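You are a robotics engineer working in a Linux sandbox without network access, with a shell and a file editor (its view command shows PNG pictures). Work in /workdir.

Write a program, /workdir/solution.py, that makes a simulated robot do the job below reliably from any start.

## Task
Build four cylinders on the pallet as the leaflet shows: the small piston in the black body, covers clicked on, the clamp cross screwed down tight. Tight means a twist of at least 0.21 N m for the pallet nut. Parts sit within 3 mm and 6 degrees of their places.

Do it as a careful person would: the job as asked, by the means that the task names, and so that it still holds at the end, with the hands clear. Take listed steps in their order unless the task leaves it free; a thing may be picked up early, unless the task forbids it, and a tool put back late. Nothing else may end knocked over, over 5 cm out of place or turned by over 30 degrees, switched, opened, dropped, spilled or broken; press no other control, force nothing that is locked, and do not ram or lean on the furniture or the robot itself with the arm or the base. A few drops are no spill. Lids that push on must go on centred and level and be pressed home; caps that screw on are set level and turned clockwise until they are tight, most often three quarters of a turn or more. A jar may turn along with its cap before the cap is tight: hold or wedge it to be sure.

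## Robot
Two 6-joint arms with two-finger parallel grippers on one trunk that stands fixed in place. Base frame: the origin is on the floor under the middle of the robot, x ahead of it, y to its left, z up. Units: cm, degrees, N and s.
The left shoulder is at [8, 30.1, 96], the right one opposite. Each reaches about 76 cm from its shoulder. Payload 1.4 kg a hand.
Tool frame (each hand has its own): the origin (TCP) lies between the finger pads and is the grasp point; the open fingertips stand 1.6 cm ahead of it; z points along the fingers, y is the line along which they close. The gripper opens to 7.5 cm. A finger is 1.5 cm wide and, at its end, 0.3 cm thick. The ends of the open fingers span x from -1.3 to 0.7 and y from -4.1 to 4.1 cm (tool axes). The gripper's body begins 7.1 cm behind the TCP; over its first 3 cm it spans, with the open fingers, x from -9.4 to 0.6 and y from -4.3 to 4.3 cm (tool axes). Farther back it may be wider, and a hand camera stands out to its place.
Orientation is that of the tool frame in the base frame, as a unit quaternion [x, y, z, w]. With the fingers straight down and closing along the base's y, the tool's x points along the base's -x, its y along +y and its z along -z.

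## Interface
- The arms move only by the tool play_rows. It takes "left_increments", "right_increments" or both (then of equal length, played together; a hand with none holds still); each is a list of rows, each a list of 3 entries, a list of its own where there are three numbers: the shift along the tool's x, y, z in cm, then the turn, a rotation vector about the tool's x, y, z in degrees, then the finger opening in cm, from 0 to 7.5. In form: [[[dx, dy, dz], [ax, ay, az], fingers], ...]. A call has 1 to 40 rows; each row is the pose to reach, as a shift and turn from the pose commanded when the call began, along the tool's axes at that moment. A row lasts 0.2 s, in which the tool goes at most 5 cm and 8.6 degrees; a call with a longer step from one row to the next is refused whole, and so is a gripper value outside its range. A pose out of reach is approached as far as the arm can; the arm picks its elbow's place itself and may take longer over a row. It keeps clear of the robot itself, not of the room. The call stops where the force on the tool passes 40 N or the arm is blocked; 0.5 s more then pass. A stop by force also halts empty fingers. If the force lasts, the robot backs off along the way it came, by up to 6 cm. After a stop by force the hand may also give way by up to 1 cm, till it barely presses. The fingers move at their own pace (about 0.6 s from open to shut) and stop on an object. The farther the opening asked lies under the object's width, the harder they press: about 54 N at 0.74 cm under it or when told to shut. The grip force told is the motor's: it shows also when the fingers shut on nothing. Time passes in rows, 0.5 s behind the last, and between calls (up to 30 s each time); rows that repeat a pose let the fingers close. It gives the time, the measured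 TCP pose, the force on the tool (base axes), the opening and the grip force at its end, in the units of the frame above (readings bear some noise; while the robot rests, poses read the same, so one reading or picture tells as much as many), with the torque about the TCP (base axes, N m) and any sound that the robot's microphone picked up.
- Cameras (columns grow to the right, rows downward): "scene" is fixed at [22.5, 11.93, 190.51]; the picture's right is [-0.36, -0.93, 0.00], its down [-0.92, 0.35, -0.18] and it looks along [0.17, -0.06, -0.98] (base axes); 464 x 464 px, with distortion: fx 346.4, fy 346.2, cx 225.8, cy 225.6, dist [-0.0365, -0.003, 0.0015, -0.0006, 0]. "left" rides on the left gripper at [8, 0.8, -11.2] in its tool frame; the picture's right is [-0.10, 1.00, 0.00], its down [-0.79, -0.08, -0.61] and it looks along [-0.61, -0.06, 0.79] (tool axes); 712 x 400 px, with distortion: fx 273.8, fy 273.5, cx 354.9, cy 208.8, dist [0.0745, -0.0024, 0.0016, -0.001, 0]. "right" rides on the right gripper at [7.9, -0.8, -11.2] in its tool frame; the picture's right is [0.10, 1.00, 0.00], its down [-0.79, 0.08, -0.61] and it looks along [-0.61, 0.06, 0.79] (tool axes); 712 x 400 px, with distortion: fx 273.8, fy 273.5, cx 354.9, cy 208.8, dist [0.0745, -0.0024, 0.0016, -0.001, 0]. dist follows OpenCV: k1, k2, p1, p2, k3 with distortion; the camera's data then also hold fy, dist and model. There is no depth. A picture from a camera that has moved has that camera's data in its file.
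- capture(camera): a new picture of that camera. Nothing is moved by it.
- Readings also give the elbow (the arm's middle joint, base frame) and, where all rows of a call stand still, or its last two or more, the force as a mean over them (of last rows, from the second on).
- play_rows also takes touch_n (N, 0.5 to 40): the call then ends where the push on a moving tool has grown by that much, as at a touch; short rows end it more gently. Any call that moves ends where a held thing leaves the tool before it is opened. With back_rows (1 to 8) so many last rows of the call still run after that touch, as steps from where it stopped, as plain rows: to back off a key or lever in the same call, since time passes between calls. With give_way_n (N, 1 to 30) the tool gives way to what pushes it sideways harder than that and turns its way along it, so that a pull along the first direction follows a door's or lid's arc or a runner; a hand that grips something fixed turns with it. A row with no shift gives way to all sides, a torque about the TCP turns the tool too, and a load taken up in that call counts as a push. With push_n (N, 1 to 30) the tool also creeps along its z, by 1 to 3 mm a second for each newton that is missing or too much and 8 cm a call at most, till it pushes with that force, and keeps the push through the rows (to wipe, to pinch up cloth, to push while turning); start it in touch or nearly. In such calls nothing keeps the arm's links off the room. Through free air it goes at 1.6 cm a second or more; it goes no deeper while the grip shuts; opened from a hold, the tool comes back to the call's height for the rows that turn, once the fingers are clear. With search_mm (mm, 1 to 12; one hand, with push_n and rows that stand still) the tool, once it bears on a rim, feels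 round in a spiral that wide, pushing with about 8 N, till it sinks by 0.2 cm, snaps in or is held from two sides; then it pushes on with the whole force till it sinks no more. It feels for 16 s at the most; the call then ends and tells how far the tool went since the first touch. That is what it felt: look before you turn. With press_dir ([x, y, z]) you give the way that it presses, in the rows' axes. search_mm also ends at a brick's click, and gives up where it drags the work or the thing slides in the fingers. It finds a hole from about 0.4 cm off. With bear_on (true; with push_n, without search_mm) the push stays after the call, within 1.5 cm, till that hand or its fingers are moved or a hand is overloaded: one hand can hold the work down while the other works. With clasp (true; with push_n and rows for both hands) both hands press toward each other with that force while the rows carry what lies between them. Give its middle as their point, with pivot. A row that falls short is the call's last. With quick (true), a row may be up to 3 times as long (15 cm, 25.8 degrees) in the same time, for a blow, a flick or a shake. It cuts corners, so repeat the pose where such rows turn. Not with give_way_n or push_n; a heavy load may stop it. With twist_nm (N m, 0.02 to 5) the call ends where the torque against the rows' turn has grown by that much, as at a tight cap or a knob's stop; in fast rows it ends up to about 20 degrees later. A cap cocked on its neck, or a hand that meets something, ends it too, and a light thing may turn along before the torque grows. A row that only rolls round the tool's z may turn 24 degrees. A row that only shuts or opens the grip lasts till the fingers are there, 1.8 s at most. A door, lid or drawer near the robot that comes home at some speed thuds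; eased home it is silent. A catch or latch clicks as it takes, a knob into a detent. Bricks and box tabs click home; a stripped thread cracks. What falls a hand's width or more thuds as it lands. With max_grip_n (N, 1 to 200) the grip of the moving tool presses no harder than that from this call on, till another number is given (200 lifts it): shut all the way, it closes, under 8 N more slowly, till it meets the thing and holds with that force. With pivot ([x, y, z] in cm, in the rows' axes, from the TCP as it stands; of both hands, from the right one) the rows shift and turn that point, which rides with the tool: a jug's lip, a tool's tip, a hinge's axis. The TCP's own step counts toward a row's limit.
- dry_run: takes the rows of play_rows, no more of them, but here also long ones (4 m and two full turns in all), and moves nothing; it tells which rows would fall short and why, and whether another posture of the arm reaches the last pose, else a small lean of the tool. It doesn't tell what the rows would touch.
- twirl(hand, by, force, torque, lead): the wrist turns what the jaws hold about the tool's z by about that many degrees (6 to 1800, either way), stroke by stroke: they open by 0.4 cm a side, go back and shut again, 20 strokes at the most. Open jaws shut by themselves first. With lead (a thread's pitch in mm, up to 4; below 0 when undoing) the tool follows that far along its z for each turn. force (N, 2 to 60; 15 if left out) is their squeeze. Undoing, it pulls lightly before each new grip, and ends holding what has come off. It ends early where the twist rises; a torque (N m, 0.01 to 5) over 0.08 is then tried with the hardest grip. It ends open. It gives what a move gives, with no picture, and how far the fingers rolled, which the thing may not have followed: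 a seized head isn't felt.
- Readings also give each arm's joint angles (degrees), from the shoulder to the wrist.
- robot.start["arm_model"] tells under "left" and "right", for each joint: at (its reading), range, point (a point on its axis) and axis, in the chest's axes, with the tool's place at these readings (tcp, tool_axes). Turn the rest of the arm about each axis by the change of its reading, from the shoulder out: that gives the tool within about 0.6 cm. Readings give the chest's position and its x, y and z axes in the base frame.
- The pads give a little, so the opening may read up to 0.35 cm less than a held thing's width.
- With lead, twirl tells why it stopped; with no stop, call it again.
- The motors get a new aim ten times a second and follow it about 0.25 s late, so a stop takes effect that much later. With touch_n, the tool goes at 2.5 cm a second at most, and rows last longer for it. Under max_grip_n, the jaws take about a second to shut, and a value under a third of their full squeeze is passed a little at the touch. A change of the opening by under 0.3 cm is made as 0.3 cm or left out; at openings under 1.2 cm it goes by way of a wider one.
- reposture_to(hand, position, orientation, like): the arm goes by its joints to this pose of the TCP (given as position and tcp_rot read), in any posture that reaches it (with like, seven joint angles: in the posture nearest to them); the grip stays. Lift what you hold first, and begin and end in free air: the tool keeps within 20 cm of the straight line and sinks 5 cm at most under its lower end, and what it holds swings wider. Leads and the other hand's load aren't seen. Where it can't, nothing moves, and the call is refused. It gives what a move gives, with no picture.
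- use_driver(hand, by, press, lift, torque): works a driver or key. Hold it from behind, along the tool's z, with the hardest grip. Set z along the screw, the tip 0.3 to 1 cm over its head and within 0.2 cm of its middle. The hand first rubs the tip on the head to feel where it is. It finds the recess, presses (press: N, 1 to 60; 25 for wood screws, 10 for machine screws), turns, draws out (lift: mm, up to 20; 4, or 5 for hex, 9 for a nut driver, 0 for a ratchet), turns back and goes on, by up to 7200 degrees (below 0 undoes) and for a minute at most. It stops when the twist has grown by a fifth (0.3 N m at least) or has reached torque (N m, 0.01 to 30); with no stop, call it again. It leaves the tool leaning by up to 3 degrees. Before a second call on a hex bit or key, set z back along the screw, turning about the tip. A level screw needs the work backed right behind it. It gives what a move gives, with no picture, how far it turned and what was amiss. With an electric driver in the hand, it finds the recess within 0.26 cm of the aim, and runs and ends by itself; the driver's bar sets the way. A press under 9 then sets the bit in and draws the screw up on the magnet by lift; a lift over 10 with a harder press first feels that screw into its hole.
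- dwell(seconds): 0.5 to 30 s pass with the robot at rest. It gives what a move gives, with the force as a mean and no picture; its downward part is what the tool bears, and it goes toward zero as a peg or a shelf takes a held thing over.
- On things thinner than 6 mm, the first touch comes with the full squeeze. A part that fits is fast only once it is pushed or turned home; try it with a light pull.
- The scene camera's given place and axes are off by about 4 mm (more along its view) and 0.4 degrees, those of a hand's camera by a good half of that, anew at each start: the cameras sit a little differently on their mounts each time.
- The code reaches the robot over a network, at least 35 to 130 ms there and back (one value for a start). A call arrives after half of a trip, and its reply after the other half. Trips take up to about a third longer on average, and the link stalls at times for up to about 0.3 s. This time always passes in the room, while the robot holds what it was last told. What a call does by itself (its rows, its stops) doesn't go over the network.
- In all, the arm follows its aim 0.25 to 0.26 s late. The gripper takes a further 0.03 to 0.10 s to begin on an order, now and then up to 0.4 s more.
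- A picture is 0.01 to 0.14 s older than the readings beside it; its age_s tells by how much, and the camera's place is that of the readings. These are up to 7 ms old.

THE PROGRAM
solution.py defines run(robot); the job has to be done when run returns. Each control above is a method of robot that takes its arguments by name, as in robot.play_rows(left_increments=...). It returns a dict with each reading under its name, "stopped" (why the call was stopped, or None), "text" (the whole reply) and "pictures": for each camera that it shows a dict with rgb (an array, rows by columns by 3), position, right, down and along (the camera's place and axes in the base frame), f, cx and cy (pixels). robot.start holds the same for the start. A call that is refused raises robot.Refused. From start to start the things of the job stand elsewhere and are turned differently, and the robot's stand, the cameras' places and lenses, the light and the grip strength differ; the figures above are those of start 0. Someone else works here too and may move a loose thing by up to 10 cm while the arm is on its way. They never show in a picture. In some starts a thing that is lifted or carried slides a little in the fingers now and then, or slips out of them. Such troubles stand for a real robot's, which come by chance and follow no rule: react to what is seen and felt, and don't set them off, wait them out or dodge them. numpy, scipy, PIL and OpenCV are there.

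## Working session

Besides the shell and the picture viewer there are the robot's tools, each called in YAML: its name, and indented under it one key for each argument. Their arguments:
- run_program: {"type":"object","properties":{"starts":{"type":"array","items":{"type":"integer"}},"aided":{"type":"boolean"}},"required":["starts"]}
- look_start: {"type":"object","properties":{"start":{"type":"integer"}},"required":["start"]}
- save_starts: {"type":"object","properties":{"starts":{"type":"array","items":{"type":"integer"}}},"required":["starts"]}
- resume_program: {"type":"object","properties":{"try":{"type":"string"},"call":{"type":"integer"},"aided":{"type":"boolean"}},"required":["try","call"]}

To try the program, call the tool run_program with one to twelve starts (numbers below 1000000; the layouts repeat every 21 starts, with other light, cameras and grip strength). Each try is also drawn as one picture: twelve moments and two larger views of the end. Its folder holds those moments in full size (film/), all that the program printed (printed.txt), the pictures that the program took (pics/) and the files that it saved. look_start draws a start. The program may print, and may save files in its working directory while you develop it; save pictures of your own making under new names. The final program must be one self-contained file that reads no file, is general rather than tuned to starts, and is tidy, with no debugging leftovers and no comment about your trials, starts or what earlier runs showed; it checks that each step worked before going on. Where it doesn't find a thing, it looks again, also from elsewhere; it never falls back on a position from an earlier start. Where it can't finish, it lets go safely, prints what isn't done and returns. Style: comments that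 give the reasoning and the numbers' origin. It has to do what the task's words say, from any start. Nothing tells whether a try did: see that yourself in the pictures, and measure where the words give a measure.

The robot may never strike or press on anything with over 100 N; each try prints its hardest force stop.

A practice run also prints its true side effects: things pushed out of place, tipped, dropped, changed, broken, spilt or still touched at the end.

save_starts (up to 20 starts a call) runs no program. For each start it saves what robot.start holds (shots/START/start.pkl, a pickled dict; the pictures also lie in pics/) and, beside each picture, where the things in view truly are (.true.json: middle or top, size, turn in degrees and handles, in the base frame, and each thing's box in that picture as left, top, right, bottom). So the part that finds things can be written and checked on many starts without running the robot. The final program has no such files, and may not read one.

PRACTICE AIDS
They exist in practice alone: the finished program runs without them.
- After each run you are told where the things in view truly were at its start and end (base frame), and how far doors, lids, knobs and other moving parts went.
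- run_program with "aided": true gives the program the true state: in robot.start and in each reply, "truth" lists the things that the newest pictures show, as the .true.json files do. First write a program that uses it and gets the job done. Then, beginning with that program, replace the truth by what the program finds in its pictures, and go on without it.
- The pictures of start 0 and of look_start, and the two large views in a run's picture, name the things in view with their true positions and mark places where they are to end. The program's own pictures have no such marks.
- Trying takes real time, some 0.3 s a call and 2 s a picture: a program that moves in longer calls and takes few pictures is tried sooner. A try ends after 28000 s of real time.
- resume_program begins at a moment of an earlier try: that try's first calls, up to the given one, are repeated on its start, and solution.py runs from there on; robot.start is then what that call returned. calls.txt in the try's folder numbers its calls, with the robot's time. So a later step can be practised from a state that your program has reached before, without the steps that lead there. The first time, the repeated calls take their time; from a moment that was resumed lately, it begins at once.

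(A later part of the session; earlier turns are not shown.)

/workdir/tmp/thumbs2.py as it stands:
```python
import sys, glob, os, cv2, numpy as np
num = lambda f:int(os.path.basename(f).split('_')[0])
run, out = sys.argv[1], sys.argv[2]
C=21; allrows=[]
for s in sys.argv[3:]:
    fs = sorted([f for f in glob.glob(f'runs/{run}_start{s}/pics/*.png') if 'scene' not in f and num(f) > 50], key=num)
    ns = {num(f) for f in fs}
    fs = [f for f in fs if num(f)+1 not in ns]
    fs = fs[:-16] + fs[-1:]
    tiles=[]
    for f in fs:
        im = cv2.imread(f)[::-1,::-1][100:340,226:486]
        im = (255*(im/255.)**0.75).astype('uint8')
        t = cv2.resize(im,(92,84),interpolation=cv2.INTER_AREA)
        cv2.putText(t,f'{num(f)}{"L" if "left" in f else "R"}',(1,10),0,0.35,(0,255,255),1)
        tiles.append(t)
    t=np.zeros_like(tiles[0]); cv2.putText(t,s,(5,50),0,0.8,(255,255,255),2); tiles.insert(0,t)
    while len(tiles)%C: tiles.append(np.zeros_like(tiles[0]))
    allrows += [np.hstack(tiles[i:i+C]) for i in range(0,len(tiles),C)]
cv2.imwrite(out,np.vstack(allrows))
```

View /workdir/tmp/a.png

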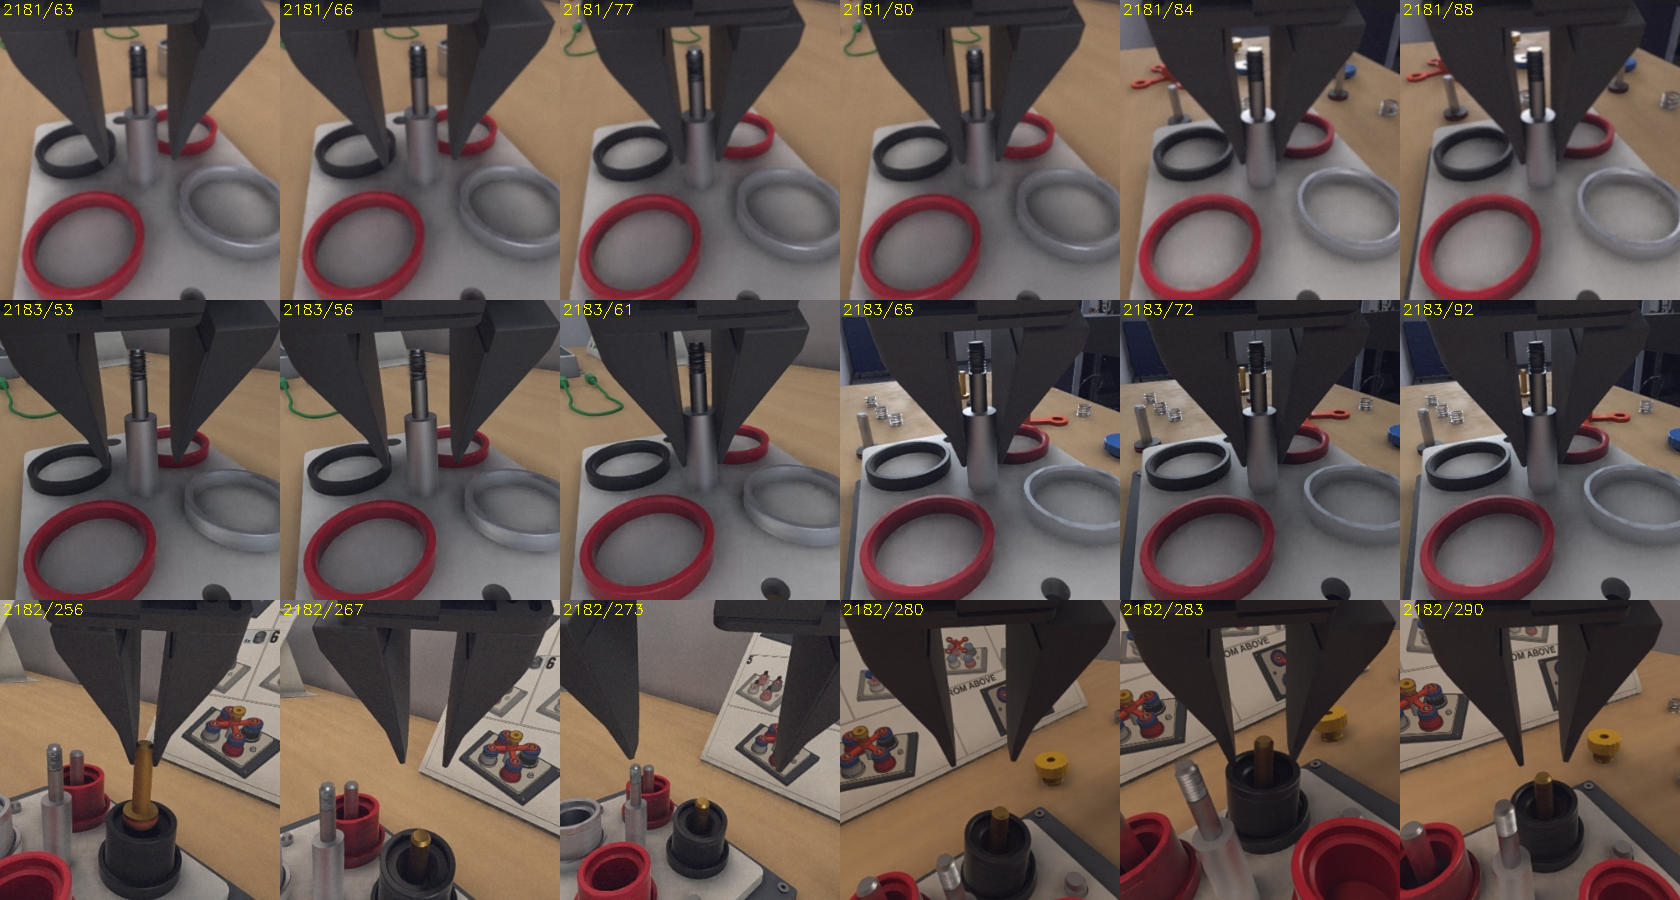

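run_program:
  starts: [2193,2194,2195,2196,2197,2198,2199,2200,2207]
  aided: false

```text
start 2193: the program ran to its end; ended at 1033 s after 809 calls; force stops 0; side effects: none; picture: runs/043_start2193/film.png
truly, at the start (base frame, cm): cylinder pallet middle [58.7, 32.4, 78.0], turned -105.0 degrees; cylinder body middle [46.5, 32.3, 75.6], turned 9.0 degrees; large piston middle [67.4, -8.0, 76.3], turned 90.0 degrees; return spring middle [51.4, -23.0, 74.8], turned -9.0 degrees; cylinder body middle [44.5, 2.1, 75.6], turned -87.0 degrees; small piston middle [34.8, -40.8, 76.3], turned -67.0 degrees; return spring middle [56.9, -39.8, 74.8], turned -92.0 degrees; cylinder body middle [63.2, 16.7, 75.6], turned 27.0 degrees; large piston middle [39.0, -10.9, 76.3], turned 128.0 degrees; return spring middle [38.6, -24.8, 74.8], turned 60.0 degrees; cylinder body middle [69.6, 0.0, 75.6], turned 175.0 degrees; large piston middle [36.6, -34.5, 76.3], turned 157.0 degrees; return spring middle [34.1, -26.1, 74.8], turned -163.0 degrees; clamp cross middle [63.3, -24.6, 75.1], turned 173.0 degrees; cylinder cover middle [34.7, 5.8, 74.7], turned 31.0 degrees; cylinder cover middle [45.2, 9.6, 74.7], turned 36.0 degrees
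truly, at the end (base frame, cm): cylinder pallet middle [56.5, -3.0, 79.0], turned -90.0 degrees; cylinder body middle [59.9, 0.3, 77.4], turned -66.0 degrees; large piston middle [53.1, 0.4, 78.5], turned 104.0 degrees; return spring middle [53.1, -6.4, 77.7], turned 6.0 degrees; cylinder body middle [59.9, -6.5, 77.4], turned -49.0 degrees; small piston middle [59.9, -6.5, 78.5], turned -20.0 degrees; cylinder body middle [53.1, 0.4, 77.4], turned 11.0 degrees; large piston middle [53.1, -6.5, 78.5], turned 123.0 degrees; cylinder body middle [53.1, -6.4, 77.4], turned -173.0 degrees; large piston middle [59.9, 0.3, 78.5], turned -163.0 degrees; clamp cross middle [56.4, -3.1, 81.1], turned 180.0 degrees; cylinder cover middle [59.9, -6.5, 79.2], turned 27.0 degrees; cylinder cover middle [59.9, 0.3, 79.2], turned 21.0 degrees; cylinder cover middle [53.1, 0.4, 79.2], turned 61.0 degrees; cylinder cover middle [53.1, -6.4, 79.2], turned 16.0 degrees; pallet nut middle [56.5, -3.0, 83.5], turned 145.0 degrees
The four cylinders are built: 4 clicks were heard, and the nut took 0.39 N m.

start 2194: the program ran to its end; ended at 1000 s after 795 calls; force stops 0; side effects: none; picture: runs/043_start2194/film.png
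truly, at the start (base frame, cm): cylinder pallet middle [70.5, 33.0, 78.0], turned -17.0 degrees; cylinder body middle [34.4, 8.7, 75.6], turned -46.0 degrees; large piston middle [67.0, -1.0, 76.3], turned 6.0 degrees; return spring middle [63.9, -36.5, 74.8], turned -4.0 degrees; cylinder body middle [42.8, -2.0, 75.6], turned 53.0 degrees; small piston middle [50.3, -20.0, 76.3], turned 29.0 degrees; return spring middle [48.7, -36.0, 74.8], turned 88.0 degrees; cylinder body middle [37.1, 21.1, 75.6], turned -83.0 degrees; large piston middle [39.9, -38.5, 76.3], turned -34.0 degrees; return spring middle [31.5, -11.7, 74.8], turned 162.0 degrees; cylinder body middle [60.9, 18.6, 75.6], turned -39.0 degrees; large piston middle [48.5, -42.5, 76.3], turned 25.0 degrees; return spring middle [38.0, -22.1, 74.8], turned -165.0 degrees; clamp cross middle [62.3, -23.4, 75.1], turned -63.0 degrees; cylinder cover middle [53.6, 21.4, 74.7], turned 101.0 degrees; cylinder cover middle [36.5, -29.1, 74.7], turned 59.0 degrees
truly, at the end (base frame, cm): cylinder pallet middle [56.5, -3.1, 79.0], turned -90.0 degrees; cylinder body middle [60.0, 0.3, 77.4], turned -93.0 degrees; large piston middle [53.2, -6.5, 78.5], turned 0.0 degrees; cylinder body middle [59.9, -6.5, 77.4], turned 90.0 degrees; small piston middle [59.9, -6.6, 78.5], turned 44.0 degrees; cylinder body middle [53.2, 0.3, 77.4], turned -99.0 degrees; large piston middle [60.0, 0.3, 78.5], turned 21.0 degrees; cylinder body middle [53.1, -6.4, 77.4], turned -36.0 degrees; large piston middle [53.2, 0.3, 78.5], turned 69.0 degrees; clamp cross middle [56.5, -3.1, 81.1], turned -2.0 degrees; cylinder cover middle [60.0, 0.3, 79.2], turned 63.0 degrees; cylinder cover middle [59.9, -6.5, 79.2], turned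 104.0 degrees; cylinder cover middle [53.2, 0.3, 79.2], turned 51.0 degrees; cylinder cover middle [53.1, -6.4, 79.2], turned 155.0 degrees; pallet nut middle [56.5, -3.1, 83.5], turned 71.0 degrees; green patch lead middle [47.2, 58.0, 74.3]
The four cylinders are built: 4 clicks were heard, and the nut took 0.37 N m.

start 2195: the program ran to its end; ended at 987 s after 768 calls; force stops 0; side effects: none; picture: runs/043_start2195/film.png
truly, at the start (base frame, cm): cylinder pallet middle [56.7, 20.2, 78.0], turned -85.0 degrees; cylinder body middle [58.8, 34.7, 75.6], turned 11.0 degrees; large piston middle [57.3, 8.7, 76.3], turned -3.0 degrees; return spring middle [38.0, -47.8, 74.8], turned 140.0 degrees; cylinder body middle [37.1, 0.2, 75.6], turned 163.0 degrees; small piston middle [44.9, -34.9, 76.3], turned 90.0 degrees; return spring middle [65.1, 1.5, 74.8], turned -42.0 degrees; cylinder body middle [32.6, 13.4, 75.6], turned -37.0 degrees; large piston middle [39.7, -43.2, 76.3], turned 124.0 degrees; return spring middle [33.4, -18.3, 74.8], turned 95.0 degrees; cylinder body middle [43.0, 31.5, 75.6], turned 122.0 degrees; large piston middle [42.4, 12.3, 76.3], turned 34.0 degrees; return spring middle [56.8, -43.3, 74.8], turned -118.0 degrees; clamp cross middle [57.6, -22.0, 75.1], turned 88.0 degrees; cylinder cover middle [34.5, -8.4, 74.7], turned 129.0 degrees; cylinder cover middle [34.1, 27.6, 74.7], turned 170.0 degrees
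truly, at the end (base frame, cm): cylinder pallet middle [51.5, -3.0, 79.0], turned -90.0 degrees; cylinder body middle [54.9, 0.3, 77.4], turned -79.0 degrees; large piston middle [48.0, -6.4, 78.5], turned -17.0 degrees; cylinder body middle [54.8, -6.4, 77.4], turned 93.0 degrees; small piston middle [54.8, -6.4, 78.5], turned 122.0 degrees; return spring middle [48.0, -6.4, 77.7], turned -56.0 degrees; cylinder body middle [48.1, 0.4, 77.4], turned -40.0 degrees; large piston middle [48.1, 0.4, 78.5], turned 179.0 degrees; cylinder body middle [48.0, -6.4, 77.4], turned 118.0 degrees; large piston middle [54.8, 0.3, 78.5], turned 30.0 degrees; clamp cross middle [51.5, -3.0, 81.1], turned 90.0 degrees; cylinder cover middle [48.0, -6.4, 79.2], turned 120.0 degrees; cylinder cover middle [48.1, 0.4, 79.2], turned 141.0 degrees; cylinder cover middle [54.8, -6.4, 79.2], turned -58.0 degrees; cylinder cover middle [54.9, 0.3, 79.2], turned 178.0 degrees; pallet nut middle [51.5, -3.0, 83.5], turned -161.0 degrees
The four cylinders are built: 4 clicks were heard, and the nut took 0.36 N m.

start 2196: the program ran to its end; ended at 1157 s after 833 calls; force stops 0; side effects: none; picture: runs/043_start2196/film.png
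truly, at the start (base frame, cm): cylinder pallet middle [55.6, 41.3, 78.0], turned 94.0 degrees; cylinder body middle [50.7, 24.0, 75.6], turned -106.0 degrees; large piston middle [62.7, 0.5, 76.3], turned 15.0 degrees; return spring middle [39.1, 4.9, 74.8], turned 24.0 degrees; cylinder body middle [31.4, 4.9, 75.6], turned 62.0 degrees; small piston middle [31.8, -21.3, 76.3], turned 170.0 degrees; return spring middle [41.3, -42.3, 74.8], turned 157.0 degrees; cylinder body middle [33.8, 48.2, 75.6], turned 4.0 degrees; large piston middle [64.8, -24.3, 76.3], turned -19.0 degrees; return spring middle [45.4, -11.6, 74.8], turned -176.0 degrees; cylinder body middle [62.9, 9.8, 75.6], turned -175.0 degrees; large piston middle [42.4, -33.1, 76.3], turned -97.0 degrees; return spring middle [30.8, -13.9, 74.8], turned 107.0 degrees; clamp cross middle [54.6, -16.2, 75.1], turned 21.0 degrees; cylinder cover middle [38.9, 10.6, 74.7], turned 63.0 degrees; cylinder cover middle [31.7, -4.4, 74.7], turned 25.0 degrees
truly, at the end (base frame, cm): cylinder pallet middle [51.5, 2.0, 79.0], turned -90.0 degrees; cylinder body middle [48.1, -1.4, 77.4], turned -103.0 degrees; large piston middle [48.1, 5.4, 78.5], turned 10.0 degrees; cylinder body middle [54.9, -1.4, 77.4], turned 69.0 degrees; cylinder body middle [48.1, 5.4, 77.4], turned -61.0 degrees; large piston middle [48.1, -1.4, 78.5], turned 10.0 degrees; cylinder body middle [54.9, 5.3, 77.4], turned 125.0 degrees; large piston middle [54.9, 5.3, 78.5], turned -53.0 degrees; clamp cross middle [51.5, 2.0, 81.1], turned -1.0 degrees; cylinder cover middle [48.1, -1.4, 79.2], turned 47.0 degrees; cylinder cover middle [54.9, 5.3, 79.2], turned 89.0 degrees; cylinder cover middle [48.1, 5.4, 79.2], turned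 132.0 degrees; cylinder cover middle [54.9, -1.4, 79.2], turned 4.0 degrees; pallet nut middle [51.5, 2.0, 83.5], turned -99.0 degrees; yellow patch lead middle [34.0, 63.0, 74.3]; green patch lead middle [42.2, 63.0, 74.3]
The four cylinders are built: 4 clicks were heard, and the nut took 0.45 N m.

start 2197: the program ran to its end; ended at 888 s after 673 calls; force stops 0; side effects: none; picture: runs/043_start2197/film.png
truly, at the start (base frame, cm): cylinder pallet middle [52.6, 34.4, 78.0], turned 154.0 degrees; cylinder body middle [29.2, 36.2, 75.6], turned -128.0 degrees; large piston middle [32.3, -33.4, 76.3], turned -7.0 degrees; return spring middle [57.4, -40.3, 74.8], turned -80.0 degrees; cylinder body middle [58.0, 7.1, 75.6], turned -97.0 degrees; small piston middle [41.0, -17.1, 76.3], turned -144.0 degrees; return spring middle [24.3, -12.2, 74.8], turned 124.0 degrees; cylinder body middle [35.8, 43.7, 75.6], turned 138.0 degrees; large piston middle [32.0, -3.1, 76.3], turned 159.0 degrees; return spring middle [29.7, -17.3, 74.8], turned -139.0 degrees; cylinder body middle [37.6, 23.9, 75.6], turned -60.0 degrees; large piston middle [29.2, -23.9, 76.3], turned 3.0 degrees; return spring middle [33.7, 8.2, 74.8], turned -161.0 degrees; clamp cross middle [55.5, -27.5, 75.1], turned -107.0 degrees; cylinder cover middle [22.2, 15.2, 74.7], turned -70.0 degrees; cylinder cover middle [52.9, -14.4, 74.7], turned -93.0 degrees
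truly, at the end (base frame, cm): cylinder pallet middle [46.5, 2.0, 79.0], turned -90.0 degrees; cylinder body middle [43.0, -1.5, 77.4], turned 96.0 degrees; large piston middle [43.0, -1.5, 78.5], turned 42.0 degrees; cylinder body middle [49.8, -1.5, 77.4], turned -113.0 degrees; small piston middle [49.8, -1.5, 78.5], turned -129.0 degrees; cylinder body middle [43.1, 5.4, 77.4], turned 78.0 degrees; large piston middle [50.0, 5.3, 78.5], turned -177.0 degrees; cylinder body middle [50.0, 5.3, 77.4], turned -41.0 degrees; large piston middle [43.1, 5.3, 78.5], turned 41.0 degrees; clamp cross middle [46.5, 2.0, 81.1], turned -91.0 degrees; cylinder cover middle [43.1, 5.4, 79.2], turned 150.0 degrees; cylinder cover middle [50.0, 5.3, 79.2], turned -74.0 degrees; cylinder cover middle [43.0, -1.5, 79.2], turned -63.0 degrees; cylinder cover middle [49.8, -1.5, 79.2], turned -141.0 degrees; pallet nut middle [46.5, 2.0, 83.5], turned 30.0 degrees; green patch lead middle [37.2, 63.0, 74.3]
The four cylinders are built: 4 clicks were heard, and the nut took 0.40 N m.

start 2198: the program ran to its end; ended at 857 s after 662 calls; force stops 0; side effects: none; picture: runs/043_start2198/film.png
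truly, at the start (base frame, cm): cylinder pallet middle [48.0, 26.4, 78.0], turned 177.0 degrees; cylinder body middle [35.4, 38.8, 75.6], turned -7.0 degrees; large piston middle [34.7, 2.0, 76.3], turned 49.0 degrees; return spring middle [33.1, 13.2, 74.8], turned 65.0 degrees; cylinder body middle [29.4, 19.5, 75.6], turned -89.0 degrees; small piston middle [39.9, -35.6, 76.3], turned 67.0 degrees; return spring middle [52.7, -29.8, 74.8], turned 50.0 degrees; cylinder body middle [48.8, 44.5, 75.6], turned -147.0 degrees; large piston middle [27.9, -11.9, 76.3], turned -136.0 degrees; return spring middle [31.5, -7.2, 74.8], turned -176.0 degrees; cylinder body middle [37.9, 52.4, 75.6], turned 36.0 degrees; large piston middle [48.1, -23.6, 76.3], turned -37.0 degrees; return spring middle [43.9, -30.1, 74.8], turned -42.0 degrees; clamp cross middle [40.5, -12.2, 75.1], turned -163.0 degrees; cylinder cover middle [58.6, 8.6, 74.7], turned 102.0 degrees; cylinder cover middle [31.4, 31.6, 74.7], turned 43.0 degrees
truly, at the end (base frame, cm): cylinder pallet middle [46.5, 7.0, 79.0], turned -90.0 degrees; cylinder body middle [43.0, 3.6, 77.4], turned -22.0 degrees; large piston middle [49.9, 10.3, 78.5], turned 69.0 degrees; cylinder body middle [49.8, 3.5, 77.4], turned -70.0 degrees; small piston middle [49.8, 3.5, 78.5], turned 116.0 degrees; cylinder body middle [43.1, 10.3, 77.4], turned 163.0 degrees; large piston middle [43.1, 10.3, 78.5], turned -102.0 degrees; cylinder body middle [49.9, 10.3, 77.4], turned 11.0 degrees; large piston middle [43.0, 3.6, 78.5], turned -8.0 degrees; clamp cross middle [46.5, 6.9, 81.1], turned 179.0 degrees; cylinder cover middle [49.9, 10.3, 79.2], turned 132.0 degrees; cylinder cover middle [43.1, 10.3, 79.2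], turned -22.0 degrees; cylinder cover middle [43.0, 3.6, 79.2], turned 171.0 degrees; cylinder cover middle [49.8, 3.5, 79.2], turned 48.0 degrees; pallet nut middle [46.5, 7.0, 83.5], turned -123.0 degrees; yellow patch lead middle [29.0, 68.0, 74.3]
The four cylinders are built: 4 clicks were heard, and the nut took 0.42 N m.

start 2199: the program ran to its end; ended at 925 s after 730 calls; force stops 0; side effects: none; picture: runs/043_start2199/film.png
truly, at the start (base frame, cm): cylinder pallet middle [54.1, 40.7, 78.0], turned -2.0 degrees; cylinder body middle [54.0, 25.5, 75.6], turned 136.0 degrees; large piston middle [65.6, 4.5, 76.3], turned 27.0 degrees; return spring middle [48.7, -35.7, 74.8], turned 11.0 degrees; cylinder body middle [33.6, 14.5, 75.6], turned 177.0 degrees; small piston middle [37.3, -7.8, 76.3], turned -154.0 degrees; return spring middle [32.6, -10.2, 74.8], turned 62.0 degrees; cylinder body middle [38.2, 33.2, 75.6], turned -121.0 degrees; large piston middle [55.3, -31.6, 76.3], turned -94.0 degrees; return spring middle [29.7, -41.4, 74.8], turned 141.0 degrees; cylinder body middle [37.7, 8.0, 75.6], turned -32.0 degrees; large piston middle [41.0, -15.6, 76.3], turned 57.0 degrees; return spring middle [50.5, -22.6, 74.8], turned -139.0 degrees; clamp cross middle [75.5, -25.6, 75.1], turned -52.0 degrees; cylinder cover middle [30.8, -22.0, 74.7], turned -105.0 degrees; cylinder cover middle [38.0, -2.3, 74.7], turned -69.0 degrees
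truly, at the end (base frame, cm): cylinder pallet middle [51.5, 2.0, 79.0], turned -90.0 degrees; cylinder body middle [54.9, 5.4, 77.4], turned 57.0 degrees; large piston middle [48.1, -1.3, 78.5], turned 16.0 degrees; cylinder body middle [54.9, -1.5, 77.4], turned -162.0 degrees; cylinder body middle [48.1, 5.4, 77.4], turned -156.0 degrees; large piston middle [48.2, 5.5, 78.5], turned -54.0 degrees; cylinder body middle [48.1, -1.4, 77.4], turned -46.0 degrees; large piston middle [54.9, 5.4, 78.5], turned 82.0 degrees; clamp cross middle [51.5, 2.0, 81.1], turned -1.0 degrees; cylinder cover middle [48.1, 5.4, 79.2], turned -70.0 degrees; cylinder cover middle [54.9, -1.5, 79.2], turned -59.0 degrees; cylinder cover middle [54.9, 5.4, 79.2], turned -62.0 degrees; cylinder cover middle [48.1, -1.4, 79.2], turned -106.0 degrees; pallet nut middle [51.5, 2.0, 83.5], turned -56.0 degrees; green patch lead middle [50.4, 63.0, 74.3]; green plug middle [40.2, 74.0, 74.7], turned 17.0 degrees
The four cylinders are built: 4 clicks were heard, and the nut took 0.38 N m.

start 2200: the program ran to its end; ended at 955 s after 750 calls; force stops 0; side effects: none; picture: runs/043_start2200/film.png
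truly, at the start (base frame, cm): cylinder pallet middle [51.7, 25.1, 78.0], turned -99.0 degrees; cylinder body middle [39.3, 20.8, 75.6], turned -152.0 degrees; large piston middle [51.1, -17.9, 76.3], turned 37.0 degrees; return spring middle [32.8, -10.0, 74.8], turned -23.0 degrees; cylinder body middle [64.3, -3.6, 75.6], turned -168.0 degrees; small piston middle [63.6, -16.0, 76.3], turned 96.0 degrees; return spring middle [53.3, -29.3, 74.8], turned 74.0 degrees; cylinder body middle [32.3, 34.6, 75.6], turned 11.0 degrees; large piston middle [37.0, -39.6, 76.3], turned 112.0 degrees; return spring middle [64.1, -9.4, 74.8], turned -170.0 degrees; cylinder body middle [40.4, 10.9, 75.6], turned -37.0 degrees; large piston middle [70.1, -29.7, 76.3], turned -141.0 degrees; return spring middle [29.5, -26.2, 74.8], turned 111.0 degrees; clamp cross middle [59.5, -39.7, 75.1], turned 148.0 degrees; cylinder cover middle [60.3, 9.9, 74.7], turned -55.0 degrees; cylinder cover middle [37.8, 2.6, 74.7], turned 100.0 degrees
truly, at the end (base frame, cm): cylinder pallet middle [51.5, -3.0, 79.0], turned -90.0 degrees; cylinder body middle [55.0, 0.4, 77.4], turned 130.0 degrees; large piston middle [54.9, 0.4, 78.5], turned 52.0 degrees; cylinder body middle [54.9, -6.4, 77.4], turned -130.0 degrees; small piston middle [54.8, -6.4, 78.5], turned 106.0 degrees; cylinder body middle [48.2, 0.5, 77.4], turned -35.0 degrees; large piston middle [48.2, 0.5, 78.5], turned 167.0 degrees; cylinder body middle [48.1, -6.3, 77.4], turned -59.0 degrees; large piston middle [48.1, -6.3, 78.5], turned -111.0 degrees; clamp cross middle [51.5, -3.0, 81.1], turned 179.0 degrees; cylinder cover middle [48.1, -6.3, 79.2], turned -67.0 degrees; cylinder cover middle [54.9,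 -6.4, 79.2], turned 44.0 degrees; cylinder cover middle [55.0, 0.4, 79.2], turned 67.0 degrees; cylinder cover middle [48.2, 0.5, 79.2], turned 59.0 degrees; pallet nut middle [51.5, -3.0, 83.5], turned -152.0 degrees; yellow patch lead middle [34.0, 58.0, 74.3]
The four cylinders are built: 4 clicks were heard, and the nut took 0.39 N m.

start 2207: the program ran to its end; ended at 963 s after 715 calls; force stops 0; side effects: none; picture: runs/043_start2207/film.png
truly, at the start (base frame, cm): cylinder pallet middle [69.1, 33.3, 78.0], turned -127.0 degrees; cylinder body middle [43.2, 20.2, 75.6], turned -144.0 degrees; large piston middle [57.0, 10.3, 76.3], turned 115.0 degrees; return spring middle [37.9, -35.3, 74.8], turned 71.0 degrees; cylinder body middle [50.1, 15.5, 75.6], turned 178.0 degrees; small piston middle [52.0, -41.9, 76.3], turned 39.0 degrees; return spring middle [44.4, -39.7, 74.8], turned 51.0 degrees; cylinder body middle [41.0, 29.8, 75.6], turned -64.0 degrees; large piston middle [40.2, -28.3, 76.3], turned -42.0 degrees; return spring middle [60.7, -37.6, 74.8], turned 150.0 degrees; cylinder body middle [36.2, 38.0, 75.6], turned -64.0 degrees; large piston middle [36.3, -43.2, 76.3], turned -120.0 degrees; return spring middle [72.9, -35.6, 74.8], turned 137.0 degrees; clamp cross middle [59.3, -23.6, 75.1], turned 100.0 degrees; cylinder cover middle [42.0, -6.1, 74.7], turned 91.0 degrees; cylinder cover middle [63.8, 18.7, 74.7], turned -95.0 degrees
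truly, at the end (base frame, cm): cylinder pallet middle [56.5, -3.0, 79.0], turned -90.0 degrees; cylinder body middle [60.0, 0.3, 77.4], turned 162.0 degrees; large piston middle [53.1, 0.4, 78.5], turned 99.0 degrees; cylinder body middle [59.9, -6.4, 77.4], turned -150.0 degrees; small piston middle [59.9, -6.4, 78.5], turned 80.0 degrees; cylinder body middle [53.1, 0.4, 77.4], turned -100.0 degrees; large piston middle [53.0, -6.4, 78.5], turned -18.0 degrees; cylinder body middle [53.1, -6.4, 77.4], turned -84.0 degrees; large piston middle [60.0, 0.3, 78.5], turned -62.0 degrees; clamp cross middle [56.5, -3.0, 81.1], turned 89.0 degrees; cylinder cover middle [59.9, -6.4, 79.2], turned 103.0 degrees; cylinder cover middle [53.1, -6.4, 79.2], turned -106.0 degrees; cylinder cover middle [53.1, 0.4, 79.2], turned -135.0 degrees; cylinder cover middle [60.0, 0.3, 79.2], turned 131.0 degrees; pallet nut middle [56.5, -3.0, 83.5], turned -93.0 degrees; yellow patch lead middle [39.0, 58.0, 74.3]
The four cylinders are built: 4 clicks were heard, and the nut took 0.51 N m.
```

```bash
cd /workdir && python tmp/thumbs2.py 043 tmp/a.png 2193 2194 2195 && python tmp/thumbs2.py 043 tmp/b.png 2196 2197 2198 && python tmp/thumbs2.py 043 tmp/c.png 2199 2200 2207
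```

```text
(no output)
```

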